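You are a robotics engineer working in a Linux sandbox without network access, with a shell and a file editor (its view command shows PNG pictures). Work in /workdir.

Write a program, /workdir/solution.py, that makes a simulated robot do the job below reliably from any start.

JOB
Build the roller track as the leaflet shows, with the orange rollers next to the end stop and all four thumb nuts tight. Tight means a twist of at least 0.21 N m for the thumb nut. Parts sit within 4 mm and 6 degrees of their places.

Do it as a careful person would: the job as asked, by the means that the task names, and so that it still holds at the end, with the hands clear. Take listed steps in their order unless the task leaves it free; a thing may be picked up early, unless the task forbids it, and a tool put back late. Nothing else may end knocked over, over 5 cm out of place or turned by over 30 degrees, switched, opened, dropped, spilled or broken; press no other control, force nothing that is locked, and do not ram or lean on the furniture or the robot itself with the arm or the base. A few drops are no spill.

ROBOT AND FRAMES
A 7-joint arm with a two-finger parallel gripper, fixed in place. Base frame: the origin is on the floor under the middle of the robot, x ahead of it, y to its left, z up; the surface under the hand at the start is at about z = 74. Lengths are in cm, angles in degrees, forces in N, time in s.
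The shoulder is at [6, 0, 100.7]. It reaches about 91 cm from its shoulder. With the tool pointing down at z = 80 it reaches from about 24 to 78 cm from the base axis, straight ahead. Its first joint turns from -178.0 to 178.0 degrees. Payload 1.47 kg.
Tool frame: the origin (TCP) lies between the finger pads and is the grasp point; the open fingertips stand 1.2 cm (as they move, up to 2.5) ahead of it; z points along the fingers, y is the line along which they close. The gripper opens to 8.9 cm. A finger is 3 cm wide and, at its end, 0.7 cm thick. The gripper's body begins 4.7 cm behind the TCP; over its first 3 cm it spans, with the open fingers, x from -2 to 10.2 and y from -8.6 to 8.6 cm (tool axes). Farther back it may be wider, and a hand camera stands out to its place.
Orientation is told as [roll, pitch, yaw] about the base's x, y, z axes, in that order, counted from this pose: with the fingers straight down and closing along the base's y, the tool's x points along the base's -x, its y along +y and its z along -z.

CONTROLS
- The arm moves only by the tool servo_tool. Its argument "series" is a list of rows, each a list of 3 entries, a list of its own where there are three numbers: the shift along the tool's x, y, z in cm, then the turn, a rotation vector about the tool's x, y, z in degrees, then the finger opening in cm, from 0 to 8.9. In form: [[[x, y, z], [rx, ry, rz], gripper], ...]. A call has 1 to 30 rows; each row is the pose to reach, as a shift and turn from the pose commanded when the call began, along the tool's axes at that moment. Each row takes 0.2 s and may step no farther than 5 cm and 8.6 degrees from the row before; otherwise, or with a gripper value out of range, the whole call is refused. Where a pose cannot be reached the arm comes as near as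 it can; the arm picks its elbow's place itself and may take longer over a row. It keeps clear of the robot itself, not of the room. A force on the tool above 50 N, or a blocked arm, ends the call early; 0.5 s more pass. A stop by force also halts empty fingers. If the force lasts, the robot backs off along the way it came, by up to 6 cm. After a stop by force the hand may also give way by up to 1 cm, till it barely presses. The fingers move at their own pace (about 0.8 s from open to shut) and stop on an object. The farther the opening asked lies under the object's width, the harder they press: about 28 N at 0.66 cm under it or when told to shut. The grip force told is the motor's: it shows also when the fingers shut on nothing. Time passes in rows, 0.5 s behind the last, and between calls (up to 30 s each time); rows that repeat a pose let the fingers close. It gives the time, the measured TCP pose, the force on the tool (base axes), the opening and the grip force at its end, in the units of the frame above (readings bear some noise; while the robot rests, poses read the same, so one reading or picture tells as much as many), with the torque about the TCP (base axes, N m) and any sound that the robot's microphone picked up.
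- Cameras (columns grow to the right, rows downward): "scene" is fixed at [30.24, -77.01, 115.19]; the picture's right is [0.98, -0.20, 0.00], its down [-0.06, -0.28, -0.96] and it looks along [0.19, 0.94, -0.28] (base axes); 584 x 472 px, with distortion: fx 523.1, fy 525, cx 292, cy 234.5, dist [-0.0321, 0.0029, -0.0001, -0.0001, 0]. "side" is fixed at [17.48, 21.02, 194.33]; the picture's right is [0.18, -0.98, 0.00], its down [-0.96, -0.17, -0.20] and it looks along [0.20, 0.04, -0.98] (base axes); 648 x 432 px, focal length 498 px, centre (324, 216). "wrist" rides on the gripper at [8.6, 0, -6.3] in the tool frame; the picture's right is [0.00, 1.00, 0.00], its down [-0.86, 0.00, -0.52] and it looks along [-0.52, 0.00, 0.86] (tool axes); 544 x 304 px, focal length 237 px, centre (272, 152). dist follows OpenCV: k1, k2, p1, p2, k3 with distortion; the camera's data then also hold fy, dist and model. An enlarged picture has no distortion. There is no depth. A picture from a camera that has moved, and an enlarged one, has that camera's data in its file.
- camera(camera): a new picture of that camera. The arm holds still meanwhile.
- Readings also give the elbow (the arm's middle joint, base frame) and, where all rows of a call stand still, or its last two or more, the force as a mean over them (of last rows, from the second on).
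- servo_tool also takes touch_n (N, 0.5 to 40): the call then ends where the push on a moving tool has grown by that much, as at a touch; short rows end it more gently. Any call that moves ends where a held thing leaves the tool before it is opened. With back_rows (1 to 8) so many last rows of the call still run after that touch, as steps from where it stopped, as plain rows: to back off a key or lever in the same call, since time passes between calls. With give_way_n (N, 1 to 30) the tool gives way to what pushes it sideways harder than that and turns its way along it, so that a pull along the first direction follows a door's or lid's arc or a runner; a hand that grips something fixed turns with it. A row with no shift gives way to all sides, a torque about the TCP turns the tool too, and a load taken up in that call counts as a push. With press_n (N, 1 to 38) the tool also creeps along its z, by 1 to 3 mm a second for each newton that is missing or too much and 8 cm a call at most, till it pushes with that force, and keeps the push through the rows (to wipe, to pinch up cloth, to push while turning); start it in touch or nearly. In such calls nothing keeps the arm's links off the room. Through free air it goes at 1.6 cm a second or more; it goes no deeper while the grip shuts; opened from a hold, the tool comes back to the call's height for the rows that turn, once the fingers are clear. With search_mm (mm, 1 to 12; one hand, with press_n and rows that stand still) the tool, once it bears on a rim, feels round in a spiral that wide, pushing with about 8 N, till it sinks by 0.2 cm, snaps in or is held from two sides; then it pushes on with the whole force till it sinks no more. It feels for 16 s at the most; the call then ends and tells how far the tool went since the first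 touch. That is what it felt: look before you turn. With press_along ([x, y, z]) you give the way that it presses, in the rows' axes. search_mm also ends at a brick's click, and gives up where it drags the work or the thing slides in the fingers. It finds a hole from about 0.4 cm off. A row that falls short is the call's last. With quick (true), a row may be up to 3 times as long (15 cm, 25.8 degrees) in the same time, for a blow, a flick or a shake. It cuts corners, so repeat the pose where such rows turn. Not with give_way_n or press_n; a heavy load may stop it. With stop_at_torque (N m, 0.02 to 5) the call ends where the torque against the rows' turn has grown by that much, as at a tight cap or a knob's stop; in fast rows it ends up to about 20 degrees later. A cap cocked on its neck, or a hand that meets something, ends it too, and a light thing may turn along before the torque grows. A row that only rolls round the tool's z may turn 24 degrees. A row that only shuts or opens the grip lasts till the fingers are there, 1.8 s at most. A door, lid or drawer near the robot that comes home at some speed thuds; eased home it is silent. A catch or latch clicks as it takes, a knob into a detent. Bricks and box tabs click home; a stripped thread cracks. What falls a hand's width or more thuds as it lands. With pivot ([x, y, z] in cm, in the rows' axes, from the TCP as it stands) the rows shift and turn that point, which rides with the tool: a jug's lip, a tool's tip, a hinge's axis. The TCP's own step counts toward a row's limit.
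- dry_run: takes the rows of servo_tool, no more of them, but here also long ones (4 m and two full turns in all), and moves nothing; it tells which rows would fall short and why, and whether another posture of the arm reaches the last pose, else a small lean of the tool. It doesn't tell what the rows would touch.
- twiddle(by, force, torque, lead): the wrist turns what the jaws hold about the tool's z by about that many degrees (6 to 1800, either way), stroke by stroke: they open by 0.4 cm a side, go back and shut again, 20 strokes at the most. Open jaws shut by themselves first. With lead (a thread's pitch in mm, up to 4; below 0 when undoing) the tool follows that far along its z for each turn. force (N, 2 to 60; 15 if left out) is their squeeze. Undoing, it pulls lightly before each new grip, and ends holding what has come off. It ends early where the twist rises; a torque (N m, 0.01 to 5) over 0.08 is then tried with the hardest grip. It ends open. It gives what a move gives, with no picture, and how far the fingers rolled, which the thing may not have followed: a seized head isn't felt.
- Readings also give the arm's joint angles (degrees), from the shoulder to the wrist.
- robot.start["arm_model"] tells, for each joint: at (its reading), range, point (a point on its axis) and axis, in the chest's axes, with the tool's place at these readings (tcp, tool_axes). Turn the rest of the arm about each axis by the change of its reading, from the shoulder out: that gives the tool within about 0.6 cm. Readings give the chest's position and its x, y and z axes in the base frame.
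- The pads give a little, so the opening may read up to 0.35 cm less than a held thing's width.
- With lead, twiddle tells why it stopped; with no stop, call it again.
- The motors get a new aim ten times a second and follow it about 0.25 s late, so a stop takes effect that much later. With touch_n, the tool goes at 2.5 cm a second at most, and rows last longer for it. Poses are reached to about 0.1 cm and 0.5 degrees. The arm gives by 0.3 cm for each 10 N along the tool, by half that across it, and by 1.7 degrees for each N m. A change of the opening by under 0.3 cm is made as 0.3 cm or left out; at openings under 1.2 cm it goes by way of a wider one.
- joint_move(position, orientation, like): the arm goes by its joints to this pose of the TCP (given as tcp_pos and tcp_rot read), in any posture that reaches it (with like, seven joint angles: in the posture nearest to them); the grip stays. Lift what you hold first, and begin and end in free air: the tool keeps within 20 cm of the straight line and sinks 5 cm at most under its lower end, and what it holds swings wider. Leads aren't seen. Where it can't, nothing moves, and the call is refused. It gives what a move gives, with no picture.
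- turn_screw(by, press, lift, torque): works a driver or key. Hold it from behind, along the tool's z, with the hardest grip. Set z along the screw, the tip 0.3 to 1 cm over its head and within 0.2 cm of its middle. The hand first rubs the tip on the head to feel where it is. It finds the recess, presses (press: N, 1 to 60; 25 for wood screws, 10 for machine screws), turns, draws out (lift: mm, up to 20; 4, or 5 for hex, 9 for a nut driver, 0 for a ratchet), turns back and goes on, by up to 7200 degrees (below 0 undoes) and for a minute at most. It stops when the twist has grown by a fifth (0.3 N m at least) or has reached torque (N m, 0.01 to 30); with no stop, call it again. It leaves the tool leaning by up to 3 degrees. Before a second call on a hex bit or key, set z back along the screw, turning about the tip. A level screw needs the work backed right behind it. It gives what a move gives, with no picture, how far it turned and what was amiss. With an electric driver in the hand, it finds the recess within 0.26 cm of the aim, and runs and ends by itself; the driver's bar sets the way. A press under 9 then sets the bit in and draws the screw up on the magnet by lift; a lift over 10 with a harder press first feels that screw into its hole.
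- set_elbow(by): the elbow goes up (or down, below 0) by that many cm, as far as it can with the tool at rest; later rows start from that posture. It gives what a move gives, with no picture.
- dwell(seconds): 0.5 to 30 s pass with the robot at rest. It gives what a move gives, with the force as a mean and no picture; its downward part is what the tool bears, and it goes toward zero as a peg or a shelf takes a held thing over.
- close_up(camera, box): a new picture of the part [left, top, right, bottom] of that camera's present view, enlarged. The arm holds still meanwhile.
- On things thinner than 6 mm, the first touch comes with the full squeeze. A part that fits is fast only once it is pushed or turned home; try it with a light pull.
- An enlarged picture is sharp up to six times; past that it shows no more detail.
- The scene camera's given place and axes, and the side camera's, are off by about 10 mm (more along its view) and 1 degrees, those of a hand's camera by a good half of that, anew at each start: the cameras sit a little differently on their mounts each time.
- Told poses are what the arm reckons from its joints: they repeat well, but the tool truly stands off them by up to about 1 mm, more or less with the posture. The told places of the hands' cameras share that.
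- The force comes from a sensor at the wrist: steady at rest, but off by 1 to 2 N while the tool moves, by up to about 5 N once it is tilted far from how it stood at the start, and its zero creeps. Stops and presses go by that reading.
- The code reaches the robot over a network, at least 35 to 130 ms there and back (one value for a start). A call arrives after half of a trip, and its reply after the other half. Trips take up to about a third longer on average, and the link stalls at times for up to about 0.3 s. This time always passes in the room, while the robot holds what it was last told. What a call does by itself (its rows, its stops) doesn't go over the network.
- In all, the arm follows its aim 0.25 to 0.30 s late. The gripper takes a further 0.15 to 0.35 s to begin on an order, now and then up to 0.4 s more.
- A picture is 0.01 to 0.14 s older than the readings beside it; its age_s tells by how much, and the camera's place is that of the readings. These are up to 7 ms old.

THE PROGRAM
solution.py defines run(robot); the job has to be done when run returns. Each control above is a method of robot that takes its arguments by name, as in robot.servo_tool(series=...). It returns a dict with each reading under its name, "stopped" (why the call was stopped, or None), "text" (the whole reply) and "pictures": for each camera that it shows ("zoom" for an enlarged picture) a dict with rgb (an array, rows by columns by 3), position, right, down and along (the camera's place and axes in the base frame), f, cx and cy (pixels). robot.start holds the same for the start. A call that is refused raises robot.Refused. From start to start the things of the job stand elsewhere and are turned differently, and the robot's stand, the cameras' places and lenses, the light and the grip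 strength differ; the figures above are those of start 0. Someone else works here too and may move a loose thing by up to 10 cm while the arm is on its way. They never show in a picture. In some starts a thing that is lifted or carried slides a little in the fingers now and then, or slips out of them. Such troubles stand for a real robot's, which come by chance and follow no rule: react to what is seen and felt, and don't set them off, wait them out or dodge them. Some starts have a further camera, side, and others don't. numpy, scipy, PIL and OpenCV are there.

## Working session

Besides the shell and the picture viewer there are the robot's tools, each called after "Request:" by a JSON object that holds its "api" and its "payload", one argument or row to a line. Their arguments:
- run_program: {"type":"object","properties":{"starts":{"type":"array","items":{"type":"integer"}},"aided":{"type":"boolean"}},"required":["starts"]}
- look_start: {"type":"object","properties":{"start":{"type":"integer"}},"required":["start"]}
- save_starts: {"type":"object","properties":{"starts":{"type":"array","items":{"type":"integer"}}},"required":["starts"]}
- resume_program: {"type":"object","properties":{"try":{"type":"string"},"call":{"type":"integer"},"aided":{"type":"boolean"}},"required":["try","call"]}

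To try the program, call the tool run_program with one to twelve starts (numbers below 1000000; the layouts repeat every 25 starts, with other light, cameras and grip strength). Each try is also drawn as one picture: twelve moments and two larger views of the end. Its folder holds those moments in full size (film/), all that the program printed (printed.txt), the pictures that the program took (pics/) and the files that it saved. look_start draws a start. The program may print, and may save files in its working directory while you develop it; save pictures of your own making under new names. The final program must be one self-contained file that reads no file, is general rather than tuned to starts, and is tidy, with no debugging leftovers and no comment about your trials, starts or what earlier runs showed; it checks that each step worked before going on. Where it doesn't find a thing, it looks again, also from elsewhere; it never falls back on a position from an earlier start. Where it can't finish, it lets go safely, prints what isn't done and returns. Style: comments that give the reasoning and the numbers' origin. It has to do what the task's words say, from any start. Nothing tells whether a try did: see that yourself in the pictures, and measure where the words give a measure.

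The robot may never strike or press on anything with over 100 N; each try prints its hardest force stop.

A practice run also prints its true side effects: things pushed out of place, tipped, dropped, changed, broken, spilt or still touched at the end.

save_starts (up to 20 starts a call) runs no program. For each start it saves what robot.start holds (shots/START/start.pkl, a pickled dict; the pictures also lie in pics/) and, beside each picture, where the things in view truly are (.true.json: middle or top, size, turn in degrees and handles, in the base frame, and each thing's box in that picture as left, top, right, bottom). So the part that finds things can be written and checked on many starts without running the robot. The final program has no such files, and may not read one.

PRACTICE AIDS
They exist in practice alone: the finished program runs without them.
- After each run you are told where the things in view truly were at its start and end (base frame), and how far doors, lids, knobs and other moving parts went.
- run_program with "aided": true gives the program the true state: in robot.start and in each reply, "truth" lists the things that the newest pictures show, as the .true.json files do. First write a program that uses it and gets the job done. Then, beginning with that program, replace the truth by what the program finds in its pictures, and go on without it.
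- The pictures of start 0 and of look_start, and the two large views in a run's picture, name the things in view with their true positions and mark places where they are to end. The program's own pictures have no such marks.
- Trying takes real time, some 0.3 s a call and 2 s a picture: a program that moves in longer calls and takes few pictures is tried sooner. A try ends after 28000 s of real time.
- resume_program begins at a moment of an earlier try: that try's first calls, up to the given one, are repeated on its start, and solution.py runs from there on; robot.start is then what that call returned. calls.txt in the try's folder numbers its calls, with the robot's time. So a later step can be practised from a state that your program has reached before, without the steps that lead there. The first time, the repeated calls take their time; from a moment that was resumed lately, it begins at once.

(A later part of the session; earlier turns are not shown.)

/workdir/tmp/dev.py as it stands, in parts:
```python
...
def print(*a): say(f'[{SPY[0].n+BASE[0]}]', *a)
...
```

Request:
{"api": "run_program", "payload": {
  "starts": [12,13,14,15]
}}

```text
start 12: the program ran to its end; ended at 1988 s after 850 calls; force stops 0; side effects: none; picture: runs/063_start12/film.png
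truly, at the start (base frame, cm): slotted side rail middle [52.1, 22.7, 75.8], turned -3.0 degrees; guide bar middle [50.5, 34.0, 74.8], turned -4.0 degrees; slotted side rail middle [53.3, 28.2, 75.8], turned 2.0 degrees; guide bar middle [49.9, 47.2, 74.8], turned -2.0 degrees; steel roller middle [48.0, -33.8, 76.2], turned 0.0 degrees; steel roller middle [58.7, -32.8, 76.2], turned 0.0 degrees; steel roller middle [64.1, -32.3, 76.2], turned 0.0 degrees; steel roller middle [74.8, -31.3, 76.2], turned 0.0 degrees; brake roller middle [53.3, -33.3, 76.2], turned 0.0 degrees; brake roller middle [69.5, -31.8, 76.2], turned 0.0 degrees; spacer sleeve middle [32.7, 27.3, 75.5], turned 70.0 degrees; spacer sleeve middle [41.7, 8.5, 75.5], turned 102.0 degrees; spacer sleeve middle [42.8, -2.5, 75.5], turned 117.0 degrees; spacer sleeve middle [40.8, -6.9, 75.5], turned 54.0 degrees; end stop middle [38.4, -16.4, 77.1], turned 9.0 degrees; thumb nut middle [33.9, 16.8, 74.8], turned -171.0 degrees
truly, at the end (base frame, cm): slotted side rail middle [67.0, 1.0, 76.6], turned 90.0 degrees; guide bar middle [66.9, 1.0, 82.2], turned 90.0 degrees; slotted side rail middle [50.0, 1.0, 76.6], turned 90.0 degrees; guide bar middle [50.0, 0.9, 82.2], turned 90.0 degrees; steel roller middle [58.5, 12.5, 77.5], turned -90.0 degrees; steel roller middle [58.5, 7.9, 77.5], turned -90.0 degrees; steel roller middle [58.5, 3.3, 77.5], turned -90.0 degrees; steel roller middle [58.5, -1.3, 77.5], turned -90.0 degrees; brake roller middle [58.4, -5.9, 77.5], turned -90.0 degrees; brake roller middle [58.5, -10.5, 77.5], turned -90.0 degrees; spacer sleeve middle [49.9, -14.0, 79.9], turned 9.0 degrees; spacer sleeve middle [66.9, -14.0, 79.9], turned 72.0 degrees; spacer sleeve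 middle [50.0, 16.0, 79.9], turned 131.0 degrees; spacer sleeve middle [67.0, 16.0, 79.9], turned 39.0 degrees; end stop middle [58.5, -14.0, 77.9], turned 90.0 degrees; thumb nut middle [50.0, 16.0, 83.8], turned -149.0 degrees
Trouble: the rail is not in the fingers
The track is built; its nuts bear 0.40, 0.50, 0.41, 0.44 N m.

start 13: the program ran to its end; ended at 2181 s after 1000 calls; force stops 0; side effects: none; picture: runs/063_start13/film.png
truly, at the start (base frame, cm): slotted side rail middle [58.5, 19.3, 75.8], turned 1.0 degrees; guide bar middle [54.5, 30.6, 74.8], turned 5.0 degrees; slotted side rail middle [57.1, 24.6, 75.8], turned 3.0 degrees; guide bar middle [57.7, 39.8, 74.8], turned -13.0 degrees; steel roller middle [44.4, -47.0, 76.2], turned 0.0 degrees; steel roller middle [54.1, -42.4, 76.2], turned 0.0 degrees; steel roller middle [59.0, -40.0, 76.2], turned 0.0 degrees; steel roller middle [68.8, -35.4, 76.2], turned 0.0 degrees; brake roller middle [49.3, -44.7, 76.2], turned 0.0 degrees; brake roller middle [63.9, -37.7, 76.2], turned 0.0 degrees; spacer sleeve middle [42.5, 7.2, 75.5], turned -22.0 degrees; spacer sleeve middle [50.1, -2.7, 75.5], turned -83.0 degrees; spacer sleeve middle [39.2, 18.2, 75.5], turned 74.0 degrees; spacer sleeve middle [38.7, -24.5, 75.5], turned 113.0 degrees; end stop middle [45.0, -19.7, 77.1], turned -28.0 degrees; thumb nut middle [39.7, 14.0, 74.8], turned -3.0 degrees
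truly, at the end (base frame, cm): slotted side rail middle [72.1, -4.1, 76.6], turned -90.0 degrees; guide bar middle [72.0, -4.1, 82.2], turned -90.0 degrees; slotted side rail middle [55.0, -4.1, 76.6], turned -90.0 degrees; guide bar middle [55.0, -4.1, 82.2], turned -90.0 degrees; steel roller middle [63.5, 7.4, 77.5], turned -90.0 degrees; steel roller middle [63.5, 2.8, 77.5], turned -90.0 degrees; steel roller middle [63.5, -1.8, 77.5], turned -90.0 degrees; steel roller middle [63.5, -6.4, 77.5], turned -90.0 degrees; brake roller middle [63.4, -11.0, 77.5], turned -90.0 degrees; brake roller middle [63.3, -15.6, 77.5], turned -90.0 degrees; spacer sleeve middle [72.1, 10.9, 79.9], turned -22.0 degrees; spacer sleeve middle [55.0, -19.0, 79.9], turned -93.0 degrees; spacer sleeve middle [72.0, -19.1, 79.9], turned 14.0 degrees; spacer sleeve middle [55.0, 10.9, 79.9], turned 159.0 degrees; end stop middle [63.5, -19.1, 77.9], turned -90.0 degrees; thumb nut middle [72.0, 11.0, 83.8], turned 18.0 degrees
The track is built; its nuts bear 0.37, 0.38, 0.30, 0.37 N m.

start 14: the program ran to its end; ended at 1894 s after 917 calls; force stops 0; side effects: track nut3 on the floor; picture: runs/063_start14/film.png
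truly, at the start (base frame, cm): slotted side rail middle [57.5, 23.5, 75.8], turned 0.0 degrees; guide bar middle [57.6, 34.1, 74.8], turned 0.0 degrees; slotted side rail middle [67.4, 30.0, 75.8], turned 0.0 degrees; guide bar middle [54.6, 45.7, 74.8], turned -157.0 degrees; steel roller middle [46.8, -32.1, 76.2], turned 0.0 degrees; steel roller middle [57.6, -32.0, 76.2], turned 0.0 degrees; steel roller middle [63.0, -32.0, 76.2], turned 0.0 degrees; steel roller middle [73.8, -31.9, 76.2], turned 0.0 degrees; brake roller middle [52.2, -32.0, 76.2], turned 0.0 degrees; brake roller middle [68.4, -31.9, 76.2], turned 0.0 degrees; spacer sleeve middle [47.2, 0.4, 75.5], turned -20.0 degrees; spacer sleeve middle [40.0, 8.8, 75.5], turned -11.0 degrees; spacer sleeve middle [64.4, -19.6, 75.5], turned -132.0 degrees; spacer sleeve middle [44.7, -13.5, 75.5], turned 1.0 degrees; end stop middle [49.4, -10.1, 77.1], turned -13.0 degrees; thumb nut middle [47.3, 16.2, 74.8], turned -142.0 degrees
truly, at the end (base frame, cm): slotted side rail middle [72.0, 1.0, 76.6], turned 90.0 degrees; guide bar middle [72.0, 0.9, 82.2], turned 90.0 degrees; slotted side rail middle [54.9, 1.0, 76.6], turned 90.0 degrees; guide bar middle [54.9, 1.0, 82.2], turned -90.0 degrees; steel roller middle [63.6, 12.6, 77.5], turned -90.0 degrees; steel roller middle [63.5, 7.9, 77.5], turned -90.0 degrees; steel roller middle [63.5, 3.4, 77.5], turned -90.0 degrees; steel roller middle [63.6, -1.3, 77.5], turned -91.0 degrees; brake roller middle [63.5, -5.9, 77.5], turned -91.0 degrees; brake roller middle [63.6, -10.5, 77.5], turned -91.0 degrees; spacer sleeve middle [55.0, 16.0, 79.9], turned -7.0 degrees; spacer sleeve middle [71.9, 16.0, 79.9], turned 0.0 degrees; spacer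 sleeve middle [55.0, -14.1, 79.9], turned -86.0 degrees; spacer sleeve middle [72.0, -14.0, 79.9], turned 13.0 degrees; end stop middle [63.5, -14.0, 77.9], turned -90.0 degrees; thumb nut middle [54.9, 16.0, 83.8], turned -114.0 degrees
Trouble: stopped in row 11: the held thing left the tool; the commanded pose is now the measured one
Trouble: the nut cannot be gripped as its place needs
Trouble: the nut cannot be gripped as its place needs
Trouble: the nut cannot be gripped as its place needs
Trouble: the nut is not where it was
Trouble: the nut cannot be gripped as its place needs
Trouble: the nut is not where it was
Stopped: six tries at one step have failed
Not done: fit nut

start 15: the program ran to its end; ended at 1983 s after 851 calls; force stops 0; side effects: none; picture: runs/063_start15/film.png
truly, at the start (base frame, cm): slotted side rail middle [56.8, 29.1, 75.8], turned 178.0 degrees; guide bar middle [50.9, 39.6, 74.8], turned 1.0 degrees; slotted side rail middle [51.1, 35.5, 75.8], turned 0.0 degrees; guide bar middle [56.2, 50.6, 74.8], turned -22.0 degrees; steel roller middle [46.8, -25.9, 76.2], turned 0.0 degrees; steel roller middle [57.1, -29.0, 76.2], turned 0.0 degrees; steel roller middle [62.3, -30.6, 76.2], turned 0.0 degrees; steel roller middle [72.6, -33.8, 76.2], turned 0.0 degrees; brake roller middle [52.0, -27.5, 76.2], turned 0.0 degrees; brake roller middle [67.5, -32.2, 76.2], turned 0.0 degrees; spacer sleeve middle [43.9, 10.0, 75.5], turned 57.0 degrees; spacer sleeve middle [35.2, 6.4, 75.5], turned -13.0 degrees; spacer sleeve middle [42.4, 4.0, 75.5], turned -68.0 degrees; spacer sleeve middle [71.2, -3.8, 75.5], turned 4.0 degrees; end stop middle [40.3, -13.5, 77.1], turned -91.0 degrees; thumb nut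 middle [43.8, 17.3, 74.8], turned -25.0 degrees
truly, at the end (base frame, cm): slotted side rail middle [49.9, 6.0, 76.6], turned -90.0 degrees; guide bar middle [66.9, 6.0, 82.2], turned 90.0 degrees; slotted side rail middle [67.0, 6.0, 76.6], turned 90.0 degrees; guide bar middle [49.9, 6.0, 82.2], turned 90.0 degrees; steel roller middle [58.4, 17.4, 77.5], turned -90.0 degrees; steel roller middle [58.4, 12.9, 77.5], turned -90.0 degrees; steel roller middle [58.4, 8.2, 77.5], turned -90.0 degrees; steel roller middle [58.6, 3.7, 77.5], turned -90.0 degrees; brake roller middle [58.4, -0.9, 77.5], turned -90.0 degrees; brake roller middle [58.4, -5.5, 77.5], turned -90.0 degrees; spacer sleeve middle [50.0, 21.0, 79.9], turned 71.0 degrees; spacer sleeve middle [66.9, 21.0, 79.9], turned -7.0 degrees; spacer sleeve middle [66.9, -9.0, 79.9], turned -83.0 degrees; spacer sleeve middle [50.0, -9.0, 79.9], turned -11.0 degrees; end stop middle [58.4, -9.1, 77.9], turned -90.0 degrees; thumb nut middle [49.9, -9.0, 83.8], turned -11.0 degrees
The track is built; its nuts bear 0.38, 0.42, 0.40, 0.39 N m.
```

View /workdir/runs/063_start14/film.png

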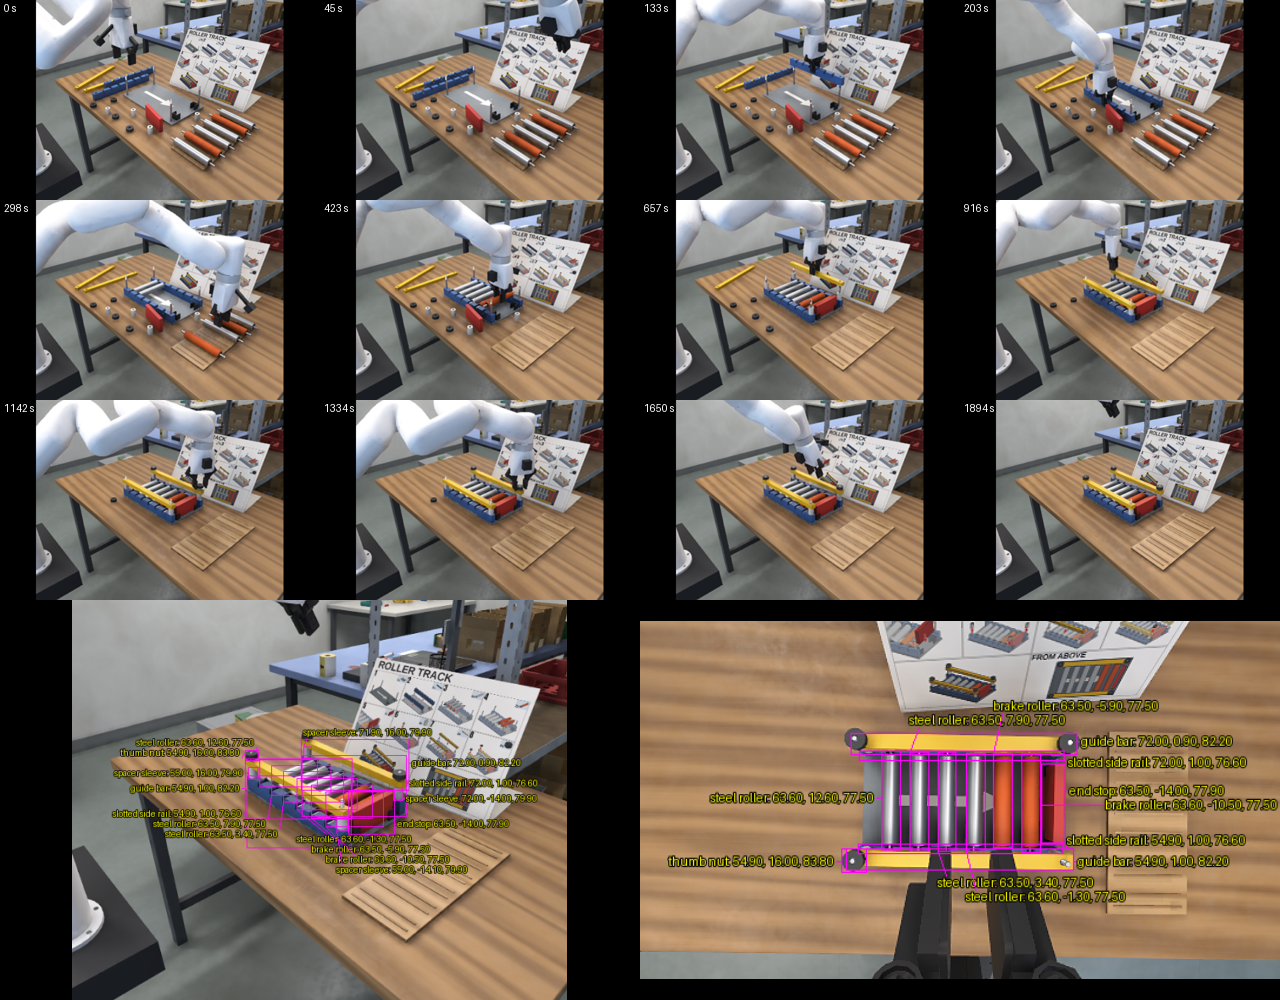

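```bash
cd /workdir; ls runs/063_start14; cat runs/063_start14/printed.txt; head -5 runs/063_start14/calls.txt; grep -n -i "left the tool\|thud" runs/063_start14/calls.txt | head
```

```text
calls.txt
film
film.png
pics
printed.txt
solution.py
Trouble: stopped in row 11: the held thing left the tool; the commanded pose is now the measured one
Trouble: the nut cannot be gripped as its place needs
Trouble: the nut cannot be gripped as its place needs
Trouble: the nut cannot be gripped as its place needs
Trouble: the nut is not where it was
Trouble: the nut cannot be gripped as its place needs
Trouble: the nut is not where it was
Stopped: six tries at one step have failed
Not done: fit nut
1 2.2 s servo_tool
2 5.9 s joint_move
3 7.3 s servo_tool
4 7.3 s close_up
5 10.7 s servo_tool
```

```bash
cd /workdir; awk '$2>1400' runs/063_start14/calls.txt | awk '{printf "%s:%s:%s ", $1,$2,substr($4,1,2)} END{print ""}' | cut -c1-2500; ls runs/063_start14/pics | wc -l; ls runs/063_start14/pics | tail -3; ls runs/063_start14/film
```

```text
675:1404.2:se 676:1406.2:se 677:1410.6:se 678:1412.6:se 679:1419.2:se 680:1421.0:se 681:1425.4:se 682:1428.1:se 683:1434.7:se 684:1436.7:se 685:1441.1:se 686:1442.9:se 687:1449.5:se 688:1451.5:se 689:1456.0:se 690:1457.8:se 691:1464.4:se 692:1466.4:se 693:1470.8:se 694:1472.6:se 695:1479.2:se 696:1481.2:se 697:1485.6:se 698:1487.4:se 699:1494.0:se 700:1495.8:se 701:1500.2:se 702:1502.0:se 703:1508.7:se 704:1510.7:se 705:1515.1:se 706:1516.9:se 707:1523.5:se 708:1525.5:se 709:1529.9:se 710:1531.7:se 711:1538.3:se 712:1540.2:se 713:1544.6:se 714:1546.4:se 715:1553.0:se 716:1555.0:se 717:1559.4:se 718:1561.4:se 719:1568.0:se 720:1570.0:se 721:1574.4:se 722:1576.7:se 723:1583.3:se 724:1585.1:se 725:1589.5:se 726:1591.5:se 727:1598.1:se 728:1600.1:se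 729:1602.3:se 730:1604.1:se 731:1605.6:se 732:1607.6:se 733:1611.3:se 734:1611.3:cl 735:1611.6:cl 736:1613.5:se 737:1615.5:se 738:1616.9:se 739:1618.3:se 740:1619.7:se 741:1621.1:se 742:1622.9:se 743:1624.9:se 744:1629.9:se 745:1630.0:cl 746:1630.0:cl 747:1630.1:cl 748:1630.1:cl 749:1635.8:se 750:1635.8:cl 751:1635.9:cl 752:1635.9:cl 753:1636.0:cl 754:1649.7:se 755:1651.7:se 756:1654.9:se 757:1655.0:cl 758:1655.0:cl 759:1655.1:cl 760:1655.1:cl 761:1666.2:se 762:1668.2:se 763:1673.1:se 764:1673.1:cl 765:1673.2:cl 766:1673.2:cl 767:1673.3:cl 768:1677.9:se 769:1677.9:cl 770:1678.0:cl 771:1678.0:cl 772:1678.1:cl 773:1682.7:se 774:1682.7:cl 775:1682.8:cl 776:1682.8:cl 777:1682.9:cl 778:1686.7:se 779:1686.8:cl 780:1686.8:cl 781:1686.9:cl 782:1686.9:cl 783:1687.8:se 784:1688.8:se 785:1693.2:se 786:1693.2:cl 787:1693.3:cl 788:1693.3:cl 789:1693.4:cl 790:1697.8:se 791:1697.8:cl 792:1697.9:cl 793:1698.0:cl 794:1698.0:cl 795:1700.7:se 796:1705.9:se 797:1706.0:cl 798:1706.0:cl 799:1706.1:cl 800:1706.1:cl 801:1715.7:se 802:1717.7:se 803:1722.7:se 804:1722.7:cl 805:1722.8:cl 806:1722.8:cl 807:1722.9:cl 808:1727.5:se 809:1727.6:cl 810:1727.6:cl 811:1727.7:cl 812:1727.7:cl 813:1732.3:se 814:1732.4:cl 815:1732.4:cl 816:1732.5:cl 817:1732.5:cl 818:1733.7:se 819:1737.5:se 820:1737.6:cl 821:1737.6:cl 822:1737.7:cl 823:1737.7:cl 824:1742.1:se 825:1742.2:cl 826:1742.2:cl 827:1742.3:cl 828:1742.3:cl 829:1746.8:se 830:1746.8:cl 831:1746.9:cl 832:1746.9:cl 833:1747.0:cl 834:1758.4:se 835:1760.4:se 836:1762.4:se 837:1766.8:se 838:1766.8:cl 839:1766.9:cl 840:1767.0:cl 841:1767.0:cl 842:1771.6:se 843:1771.7:cl 844:1771.7:cl 845:1771.8:cl 846:1771.8:cl 847:1776.5:se 848:1776.5:cl 849:1776.6:cl 850:1776.6:cl 851:1776.7:cl 852:1777.6:se 853:1778
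774
971_zoom.png
972_zoom.json
972_zoom.png
00_0s.png
01_45s.png
02_133s.png
03_203s.png
04_298s.png
05_423s.png
06_657s.png
07_916s.png
08_1142s.png
09_1334s.png
10_1650s.png
11_1894s.png
```

```bash
cd /workdir; python3 - <<'EOF'
import cv2, numpy as np
ims=[cv2.imread(f'runs/063_start14/film/{n}.png') for n in ('06_657s','07_916s','08_1142s','09_1334s')]
print(ims[0].shape)
cv2.imwrite('tmp/g.png', np.vstack([np.hstack(ims[:2]),np.hstack(ims[2:])]))
EOF
awk '$2>690 && $2<960' runs/063_start14/calls.txt | awk '{printf "%s:%d:%s ", $1,$2,substr($4,1,2)} END{print ""}' | cut -c1-2500
```

```text
(400, 640, 3)
380:690:cl 381:691:se 382:694:se 383:696:se 384:696:cl 385:703:se 386:703:cl 387:703:cl 388:705:se 389:710:se 390:710:cl 391:712:se 392:714:se 393:714:cl 394:719:se 395:719:cl 396:719:cl 397:719:cl 398:720:cl 399:725:se 400:726:cl 401:727:se 402:730:se 403:732:se 404:732:cl 405:735:se 406:736:se 407:738:se 408:743:se 409:743:cl 410:743:cl 411:743:cl 412:743:cl 413:748:se 414:748:cl 415:748:cl 416:748:cl 417:748:cl 418:753:se 419:753:cl 420:753:cl 421:753:cl 422:753:cl 423:757:se 424:757:cl 425:757:cl 426:757:cl 427:757:cl 428:762:se 429:762:cl 430:762:cl 431:762:cl 432:762:cl 433:766:se 434:766:cl 435:766:cl 436:766:cl 437:766:cl 438:781:se 439:783:se 440:788:se 441:788:cl 442:788:cl 443:788:cl 444:788:cl 445:795:se 446:795:cl 447:796:se 448:799:se 449:801:se 450:801:cl 451:808:se 452:809:se 453:809:cl 454:809:cl 455:810:se 456:813:se 457:813:cl 458:815:se 459:817:se 460:817:cl 461:820:se 462:820:cl 463:820:cl 464:822:se 465:824:se 466:828:se 467:830:se 468:837:se 469:838:se 470:843:se 471:845:se 472:851:se 473:853:se 474:857:se 475:859:se 476:866:se 477:868:se 478:872:se 479:874:se 480:881:se 481:882:se 482:887:se 483:888:se 484:895:se 485:897:se 486:901:se 487:903:se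 488:910:se 489:911:se 490:916:se 491:918:se 492:924:se 493:926:se 494:931:se 495:932:se 496:939:se 497:941:se 498:945:se 499:947:se 500:954:se 501:956:se 
```

View /workdir/tmp/g.png

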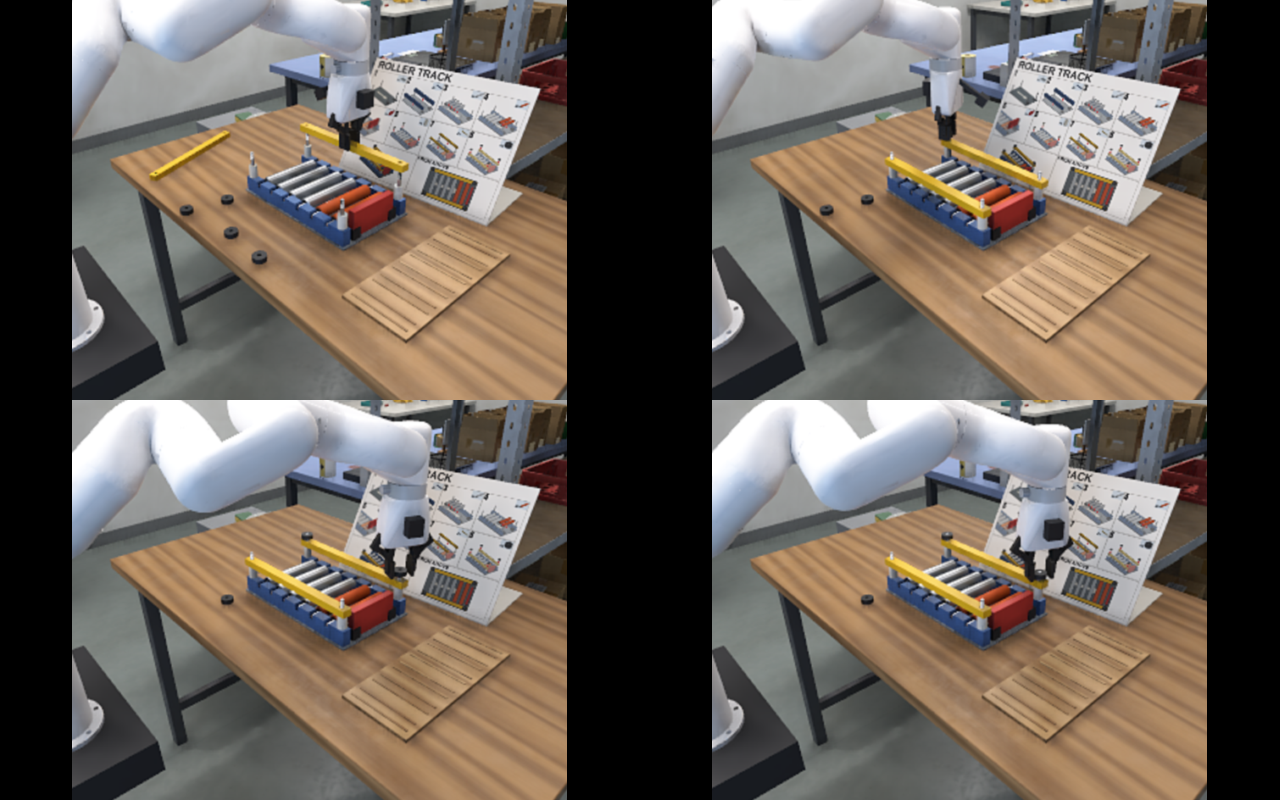

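```bash
cd /workdir; ls; wc -l src/*.py solution.py; ls runs | tail -20; cat runs/063_start14/printed.txt
```

```text
mk.sh
pics
runs
shots
solution.py
src
start0
tmp
   128 src/a_geom.py
   199 src/b_parts.py
   331 src/c_vision.py
   197 src/d_arm.py
   250 src/e_bench.py
   292 src/f_plan.py
   475 src/g_job.py
     4 src/z_main.py
  1876 solution.py
  3752 total
059_start206
059_start207
060_start207
061_start225
061_start226
061_start227
061_start228
061_start229
061_start230
061_start231
061_start232
061_start233
061_start234
061_start235
061_start236
062_start201
063_start12
063_start13
063_start14
063_start15
Trouble: stopped in row 11: the held thing left the tool; the commanded pose is now the measured one
Trouble: the nut cannot be gripped as its place needs
Trouble: the nut cannot be gripped as its place needs
Trouble: the nut cannot be gripped as its place needs
Trouble: the nut is not where it was
Trouble: the nut cannot be gripped as its place needs
Trouble: the nut is not where it was
Stopped: six tries at one step have failed
Not done: fit nut
```

```bash
cd /workdir; cat src/g_job.py
```

```text
# ---------------------------------------------------------------- the job

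THREAD_PITCH = 0.125  # M8
NUT_START = 0.7  # a nut slips on to this height over its seat; there its thread takes
TIGHT = 0.21  # as asked
SURELY_TIGHT = TIGHT + 0.08  # a margin for the sensor's noise (0.02) and its creeping zero (0.04)
PULL_TO = 0.36  # well over that, and about all that the pads' friction can pass on to a nut


class Job:
    def __init__(self, robot):
        self.arm = Arm(robot)
        self.bench = Bench(self.arm)
        self.planner = Planner(self.arm, self.bench)
        self.held = None  # the grasp in force
        self.outlooks = itertools.cycle((0, 5, -5))  # each new survey looks from a little further along
        self.troubles = (Trouble, robot.Refused)

    # -------- getting about

    def load(self):
        return self.held.part.boxes(self.arm.pose @ self.held.hold) if self.held else []

    def aloft(self, pose):
        """The way from a pose to where the hand and its load clear the studs and the leaflet."""
        points = skin(finger_boxes(2) + HAND + (self.held.part.boxes(self.held.hold) if self.held else []), 99)
        clear = self.bench.plate[2, 3] + STUD_HEIGHT + (0.7 if self.held else 2.3)  # a load is carried low
        rise = max(0, clear - apply(pose, points)[:, 2].min())
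        way = [pose] + [self.arm.within(shifted(pose, Z * lift)) for lift in (min(rise, 4), rise)]
        way.append(shifted(way[-1], -self.bench.site[:3, 1] * max(0, self.bench.local(way[-1][:3, 3])[1] - 2)))
        return way

    def travel(self, goal):
        self.arm.raise_elbow()
        way = self.aloft(self.arm.aim)[1:] + self.aloft(goal)[::-1]
        self.arm.move(*way, step=2.5 if self.held else 3.5)

    def park(self):
        self.travel(self.arm.facing(self.bench.site[:3, 3], 50))

    def look(self, target, distance, across=None):
        """Pictures from above.  The fingers hide the picture's lower middle, so a long thing
        is best seen lying across it."""
        arm = self.arm
        arm.raise_elbow()
        if arm.twist > 70:
            self.park()
            arm.unwind(arm.aim)
        swing = 0 if across is None else (bearing(across) - arm.outward(target)) % 180 - 90
        self.travel(arm.facing(target, distance, swing))
        return arm.overview(2)

    def survey(self):
        """Looks over the whole bench; the near row is there because the fingers hide the front."""
        views, site = [], self.bench.site @ frame(next(self.outlooks) * X)
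        self.arm.opening = 0.8
        for x, y in ((36, 4), (0, 4), (-36, 4), (-32, -17), (0, -19), (32, -17)):
            views += self.look(apply(site, [x, y, 0]), 44, site[:3, 0])
        self.bench.locate_leaflet(views)
        for name, place in self.bench.last_seen.items():
            if self.bench.missing(name) and name not in RINGS:
                with suppress(Trouble):  # the views from above may still show it
                    self.seek_fallen(name, np.r_[place[:2], self.bench.level + 3.5])  # midway up the track
        self.bench.recognise(views)

    def seek_fallen(self, name, place):
        arm, views, reach = self.arm, [], 10 + SHAPES[name].half[0]
        arm.opening = 8.9  # wide open, the fingers leave the picture's middle free
        for swing, pitch in ((0, 31), (70, 5), (-70, 5)):
            self.travel(arm.facing(place, 15 + reach, swing, pitch))
            views.append(arm.close_up([(frame(place), np.array([reach, reach, 0]))]))
        self.bench.recognise_fallen(name, place, views)

    def follow_track(self):
        """The plate lies loose on the bench, so its place is made sure of before the hand goes
        down to it.  A near view is good to 0.2; a move is measured from above.  Tells the move."""
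        arm, bench, before = self.arm, self.bench, self.bench.plate
        if bench.see_track(arm.overview(), self.load())[1] > 0.25:
            views = self.look(before[:3, 3], 40, before[:3, 0])
            pose, moved = bench.see_track(views, self.load(), anywhere=True)
            if moved == np.inf:
                raise Trouble('the track is not where it was')
            if moved > 0.2:
                bench.move_track(pose)
        return bench.plate @ inv(before)

    # -------- taking a part

    def find(self, name):
        """The nearest loose part of a kind, sought afresh from close by, and the views of it.  One
        that lies askew is in the way, so it comes first; a toppled one needs room, so it comes last."""
        bench = self.bench
        for _ in range(3):
            if not bench.loose(name):
                break
            known = min(bench.loose(name),
                        key=lambda part: (not part.askew, not part.upright, norm(part.place - self.arm.shoulder)))
            self.arm.opening = GRIPS[name][0] + 1.2
            views = self.look(known.place, 22 + 0.8 * known.shape.half[0], None if name in RINGS else known.pose[:3, 0])
            if not known.askew:
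                bench.forget(known)
            bench.recognise(views)
            for part in bench.loose(name):
                if norm(part.place - known.place) < 1.5:
                    return part, views
            if bench.missing():
                break
        raise Trouble(f'the {name} is not where it was')

    def pick(self, grasp, views):
        arm, bench, part = self.arm, self.bench, grasp.part
        arm.opening = grasp.opening
        self.travel(grasp.start @ inv(grasp.hold) @ frame(-4 * Z))
        view = arm.close_up(part.boxes())
        pose, quality = bench.measure(part, [view])
        if quality < 0.45 or gap(pose, part.pose)[0] > 0.4:
            raise Trouble(f'the {part.name} is no longer where it was')
        likeness = inv(part.pose) @ grasp.start
        part.pose = bench.measure(part, [view] + views)[0]
        grasp.start = part.pose @ likeness
        tool = grasp.taken = grasp.start @ inv(grasp.hold)
        arm.move(tool @ frame(-3.5 * Z))
        arm.move(tool, step=0.4, touch_n=5)
        arm.grip(0)
        self.held, part.askew = grasp, False
        self.confirm_grip()
        # The camera judges changes of the hold better than the hold itself, unless that is far off.
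        seen, quality = self.sight_in_hand()
        along = (inv(grasp.hold) @ seen)[0, 3]
        if abs(along) > 0.25 and quality > 0.7:
            grasp.hold = grasp.hold @ frame(along * X)
        if gap(seen, grasp.hold)[0] < 0.35 and quality > 0.45:
            grasp.bias, grasp.quality = inv(seen) @ grasp.hold, quality

    def gripping(self, width):
        return width - 0.45 < self.arm.width < width + 0.35  # the pads give by up to 0.35

    def confirm_grip(self):
        if not self.gripping(self.held.width):
            raise Trouble(f'the {self.held.part.name} is not in the fingers')

    def sight_in_hand(self):
        """The part's pose in the fingers.  It may slide and turn in the pads' plane, most readily
        downwards.  Left out is what the camera can't tell: a plain part's place along its length
        with no end in sight, and a roller's tilt."""
        arm, grasp, name = self.arm, self.held, self.held.part.name
        view, shape = arm.close_up(self.load()), SHAPES[name]
        pose = view.tool @ grasp.hold @ inv(grasp.bias)
        axes, tilts = pose[:3, :3], name not in ROLLERS
        along = name != 'bar' if tilts else view.shows(apply(pose, [[7.6, 0, 1.2]]))[0]
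        leeway, best = ((0.3 if tilts else 0.1) * along, 0.1, 0.3, 0.5 * tilts, 2 * tilts, 0.5), (pose, -1)
        for k, spans in enumerate(([0] * 6, (0, 0, 1.2, 0, 0, 0), (1.5 * along, 0, 1.2, 0, 8 * tilts, 0))):
            if k < 2 or best[1] < 0.75 * grasp.quality:
                fit = refine(shape, search(shape, pose, [view], spans, axes), [view], leeway, axes)
                best = fit if fit[1] > best[1] + 0.08 else best
        return inv(view.tool) @ best[0], best[1]

    def inspect(self):
        """Brings the hold up to date, in case the part has slid."""
        self.confirm_grip()
        grasp = self.held
        seen, quality = self.sight_in_hand()
        if quality < 0.5 * grasp.quality:
            raise Trouble(f'the {grasp.part.name} has shifted in the fingers')
        distance, angle = gap(seen @ grasp.bias, grasp.hold)
        if distance > 0.08 or angle > 1.5:  # less is the noise of measuring
            grasp.hold = seen @ grasp.bias

    # -------- putting it in

    def tool_over(self, height):
        grasp = self.held
        name = grasp.part.name if grasp.seat in self.bench.seats else None  # only studs let it rock
        return self.planner.tool_for(name, shifted(grasp.end, Z * height), grasp.hold)

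    def height(self):
        """How far the held part is over its seat."""
        return (self.arm.pose @ self.held.hold - self.held.end)[2, 3]

    def hover(self, seat):
        self.travel(self.tool_over(seat.rise + 0.7)[0])
        self.held.end = self.follow_track() @ self.held.end
        if gap(self.arm.aim, self.tool_over(seat.rise + 0.7)[0])[0] > 1:
            self.travel(self.tool_over(seat.rise + 0.7)[0])
        self.inspect()
        self.arm.move(self.tool_over(seat.rise + 0.5)[0])

    def descend(self, lowest, aside=0.0):
        """Down the planned line, until the part touches something."""
        heights = [*np.arange(self.height() - 0.1, lowest, -0.2), lowest, lowest]
        self.arm.follow([shifted(self.tool_over(height)[0], aside) for height in heights], touch_n=5)
        self.confirm_grip()

    def lower(self, seat, lowest):
        """Down to a height over the seat; where the part catches, the hand feels its way on."""
        arm, aside = self.arm, np.zeros(3)
        while True:
            before = self.height()
            self.descend(lowest - 0.4, aside)
            caught = self.height()
            if caught > lowest + 0.2:
                arm.feel(7)
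            if seat.name not in ROLLERS:  # a roller that tips as one end catches would seem to have slid
                self.inspect()
            if self.height() > max(lowest + 0.45, caught - 0.3):
                arm.feel(9, search_mm=4)
            elif self.height() < lowest + 0.45:
                return
            aside = (arm.pose - self.tool_over(self.height())[0])[:3, 3] * [1, 1, 0]
            if self.height() > before - 0.2 or norm(aside) > 0.7:  # more than slips and errors explain
                raise Trouble(f'the {seat.name} does not go in')

    def hook(self, seat, tilt):
        """A tipped part goes onto the studs' threads until it wedges.  Tipping the hand further
        rocks it upright between the fingertips, and friction keeps it so as the hand comes back."""
        grasp, hold, shank = self.held, self.held.hold, seat.rise - THREAD_LENGTH
        self.lower(seat, seat.rise - min(THREAD_PLAY / np.radians(tilt), THREAD_LENGTH) - 0.1)
        for _ in range(2):
            pose = shifted(grasp.end, Z * self.height())
            engaged = min(seat.rise - self.height(), 2 * grasp.part.shape.half[2])
            further = tilt + np.degrees(THREAD_PLAY / engaged) + 1.5  # 1.5 of it springs back
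            for way in ((further, THREAD_PLAY), (tilt, 0)):
                tool = self.planner.rocked(seat.name, pose, hold, *way)
                self.arm.follow(self.arm.path([tool], 0.4) + [tool] * 2)
            grasp.hold = inv(tool) @ pose
            self.descend(shank - 1.0)
            if self.height() < shank - 0.6:
                break

    def insert(self, seat):
        self.hover(seat)
        tilt = self.tool_over(seat.rise - 1)[1]
        if tilt > FREE_TILT + 1:
            self.hook(seat, tilt)
        self.lower(seat, NUT_START * (seat.name == 'nut'))
        self.enter(seat, self.held.part)
        self.release()

    def enter(self, seat, part):
        """Notes that the part is in the seat."""
        seat.part, part.fitted = part, True
        part.pose = shifted(seat.pose, Z * NUT_START * (seat.name == 'nut'))

    def release(self):
        grasp, self.held = self.held, None
        self.arm.let_go(min(grasp.width + 0.6, grasp.opening))

    def set_down(self, tool):
        """Lays the held part down by touch, with the hand at about this pose.  A roller that
        can't be lifted is drawn there."""
        arm, grasp = self.arm, self.held
        if grasp.seat.rise == 0:
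            arm.follow(arm.path([tool], 0.3) + [tool] * 2, touch_n=8)
        else:
            self.travel(shifted(tool, 2.5 * Z))
            arm.follow([shifted(tool, Z * height) for height in np.arange(2.3, -0.7, -0.2)], touch_n=4)
        grasp.part.pose = arm.pose @ grasp.hold
        self.release()

    def check(self, seat):
        """Measures a fitted part, from afar too if the nearest view leaves doubt.  One that has
        caught on something stands at least 1.2 too high."""
        part = seat.part
        for distance in (0, 22 + 0.8 * part.shape.half[0], 35):
            views = self.look(part.place, distance, part.pose[:3, 0]) if distance else [self.arm.close_up(part.boxes())]
            screens, axes, along = self.bench.obstacles(part)[1:], part.pose[:3, :3], part.name not in LONG
            pose = search(part.shape, part.pose, views, (0.3 * along, 0.3, 0, 0, 0, 0), axes, screens, 0.1)
            pose, quality = refine(part.shape, pose, views, (0.3 * along, 0.3, 0.5, 0, 0, 0.5), axes, screens)
            error = (inv(part.pose) @ pose)[:3, 3]
            if quality > 0.5 and norm(error[:2]) < 0.4 and abs(error[2]) < 0.6:
                return pose
        self.bench.forget(part)
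        seat.part = None
        raise Trouble(f'the {seat.name} is not in its place')

    def make_room(self, part, views):
        """A grasp that takes the nearest loose neighbour of a part away, or None."""
        for other in self.bench.neighbours(part):
            other.pose = self.bench.measure(other, views)[0]
            grasp = self.planner.errand(other)
            if grasp is not None:
                return grasp
        return None

    def drag(self, parts):
        """Where parts lie too close for the fingers to get between them, draws one aside under
        the fingertips, which hold on it better than it does on the bench."""
        arm = self.arm
        for part in parts:
            tool, way = self.planner.drag(part) or (None, None)
            if tool is not None:
                arm.opening = 0
                self.travel(shifted(tool, Z))
                arm.follow([shifted(tool, Z * height) for height in np.arange(0.8, -1.5, -0.2)], touch_n=4)
                arm.feel(12)
                arm.feel(12, way)
                part.pose = shifted(part.pose, way)
                return arm.move(arm.within(shifted(arm.aim, 3 * Z)), step=1.5)
        raise Trouble(f'the {parts[0].name} cannot be gripped as its place needs')

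    def fit(self, seat):
        """Fits a part.  One that can't be gripped as its seat needs is first laid better or given room."""
        for _ in range(6):  # a nut on its head may need two moves and two quarter turns
            part, views = self.find(seat.name)
            grasp = self.planner.grasp(part, seat) if part.upright else None
            grasp = grasp or self.planner.errand(part) or self.make_room(part, views)
            if grasp is None:
                self.drag([part, *self.bench.neighbours(part)])
                continue
            self.pick(grasp, views)
            if grasp.seat is seat:
                self.insert(seat)
                return self.check(seat)
            self.set_down(grasp.end @ inv(grasp.hold))
        raise Trouble(f'the {seat.name} still does not lie as its place needs')

    # -------- the nuts

    def take_hold(self, tools, height):
        """Swings the open hand through these poses and grips the nut.  Gives the force and
        the moment before the grip, which are the sensor's zero in this posture."""
        arm = self.arm
        arm.move(*[shifted(tool, Z * height) for tool in tools])
        zero = arm.force, arm.moment
        arm.grip(0)
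        if not self.gripping(GRIPS['nut'][0]):
            raise Trouble('the fingers missed the nut')
        return zero

    def approach(self, seat):
        """Brings the open hand over a nut on its stud.  Gives the stroke and the nut's height."""
        self.arm.opening = NUT_OPENING
        self.travel(shifted(self.planner.stroke(seat)[0], Z) @ frame(-3 * Z))
        self.follow_track()
        height = (self.check(seat) - seat.pose)[2, 3]
        stroke = self.planner.stroke(seat)
        over = shifted(stroke[0], Z) @ frame(-3 * Z)
        if gap(self.arm.aim, over)[0] > 1:  # it took a second look from elsewhere
            self.travel(over)
        return stroke, max(height, 0)

    def run_down(self, seat):
        """Turns the nut down stroke by stroke until it meets the bar."""
        arm = self.arm
        stroke, height = self.approach(seat)
        sweep, back = 4 * (len(stroke) - 1), stroke[:1]
        for _ in range(int((height / THREAD_PITCH + 2) * 360 / sweep)):  # two turns to spare
            self.take_hold(back, height)
            heights = np.maximum(height - THREAD_PITCH / 90 * np.arange(len(stroke)), 0)
            stopped = arm.follow([shifted(tool, Z * up) for tool, up in zip(stroke, heights)][2::2], stop_at_torque=0.2)
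            arm.grip(NUT_OPENING)
            reached = int(np.argmin([gap(arm.pose, tool)[1] for tool in stroke]))
            height, back = heights[reached], stroke[reached:0:-6] + stroke[:1]
            seat.part.pose = shifted(seat.pose, Z * height)
            if stopped and height < 0.15:
                return arm.let_go(NUT_OPENING)
        raise Trouble('the nut does not come down onto the bar')

    def pull_tight(self, seat, least):
        """Turns the nut on in small steps until it bears the twist at rest.  (Moving, it shows
        more than it keeps.)  The pads hold best on its flats, which come by every 45 degrees."""
        arm = self.arm
        stroke, height = self.approach(seat)
        if height > 0.15:
            raise Trouble('the nut stands off the bar')
        force, moment = self.take_hold(stroke[:1], 0)
        seat.twist = 0
        for tool in stroke[1:]:
            arm.follow([tool] * 4)
            lever = (arm.pose - seat.pose)[:3, 3] / 100  # from the stud to the TCP, in m
            seat.twist = max(seat.twist, (arm.moment - moment + np.cross(lever, arm.force - force))[2])
            if seat.twist > PULL_TO:
                break
        arm.let_go(NUT_OPENING)
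        if seat.twist < least:
            raise Trouble(f'the nut bears only {seat.twist:.2f} N m')

    # -------- the whole

    def at_seat(self, margin):
        """Whether the held part is in its seat on the track, or at most this far from clear of it."""
        grasp = self.held
        return (grasp.seat in self.bench.seats
                and gap(self.arm.pose @ grasp.hold, grasp.end)[0] < grasp.seat.rise + margin)

    def withdraw(self):
        """Draws the held part out of its seat.  Tells whether it came."""
        while self.at_seat(1) and self.height() < self.held.seat.rise:
            before = self.height()
            self.arm.follow([self.tool_over(before + 0.3 * k)[0] for k in range(1, 9)], give_way_n=4)
            self.arm.aim = self.arm.pose
            if self.height() < before + 0.5:
                return False
        return self.gripping(self.held.width)

    def empty_hand(self):
        """Lays a held part back.  One that stays behind at its seat may be in all the same."""
        arm, grasp = self.arm, self.held
        if grasp is not None and self.gripping(grasp.width) and self.withdraw():
            return self.set_down(grasp.taken)
        left_at_seat, self.held = grasp is not None and self.at_seat(2), None
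        if left_at_seat:
            self.enter(grasp.seat, grasp.part)
        elif grasp is not None:
            grasp.part.pose = arm.pose @ grasp.hold
            self.bench.forget(grasp.part)
        arm.let_go(max(arm.opening, arm.width + 0.6))
        if left_at_seat:
            with suppress(Trouble):
                self.check(grasp.seat)

    def complete(self, seat):
        if seat.part is None:
            self.fit(seat)
        if seat.name == 'nut':
            self.run_down(seat)
            self.pull_tight(seat, TIGHT)

    def persist(self, step, *arguments):
        """Tries a step up to six times.  From the third time on, the whole bench is looked over
        afresh and the hand is set differently."""
        self.planner.shunned = []
        for attempt in range(6):
            try:
                if attempt:
                    self.empty_hand()
                    if self.bench.leaflet is not None and (self.bench.missing() or attempt > 1):
                        self.survey()
                return step(*arguments)
            except self.troubles as trouble:
                print(f'Trouble: {trouble}')
                grasp = self.held
                if attempt:
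                    self.planner.shunned += [grasp.taken, grasp.end @ inv(grasp.hold)] if grasp else [self.arm.aim]
        raise Trouble('six tries at one step have failed')

    def build(self):
        self.persist(self.bench.locate_plate)
        self.persist(self.survey)
        for seat in self.bench.seats:
            self.persist(self.complete, seat)
        for seat in self.bench.seats[-4:]:  # a bar settles as its second nut is done up
            self.persist(self.pull_tight, seat, SURELY_TIGHT)
        self.persist(self.park)

    def abandon(self):
        """Leaves the hand empty and clear of the work, as far as the arm can still do that."""
        with suppress(*self.troubles):
            self.empty_hand()
        with suppress(*self.troubles):
            if self.held is not None:  # it can't be laid back: down onto whatever is under it
                arm = self.arm
                arm.follow(arm.path([shifted(arm.aim, Z * (self.bench.level - arm.aim[2, 3]))], 0.3), touch_n=4)
                self.release()
            if self.bench.site is not None:
                self.park()

    def undone(self):
        seats = self.bench.seats or leaflet_steps(np.eye(4))
        return [f'fit {seat.name}' if seat.part is None else 'tighten nut' for seat in seats
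                if seat.part is None or (seat.name == 'nut' and seat.twist < SURELY_TIGHT)]

    def run(self):
        try:
            self.build()
        except Trouble as trouble:
            print(f'Stopped: {trouble}')
            self.abandon()
        if self.undone():
            print('Not done: ' + ', '.join(self.undone()))
        else:
            twists = ', '.join(f'{seat.twist:.2f}' for seat in self.bench.seats[-4:])
            print(f'The track is built; its nuts bear {twists} N m.')
```

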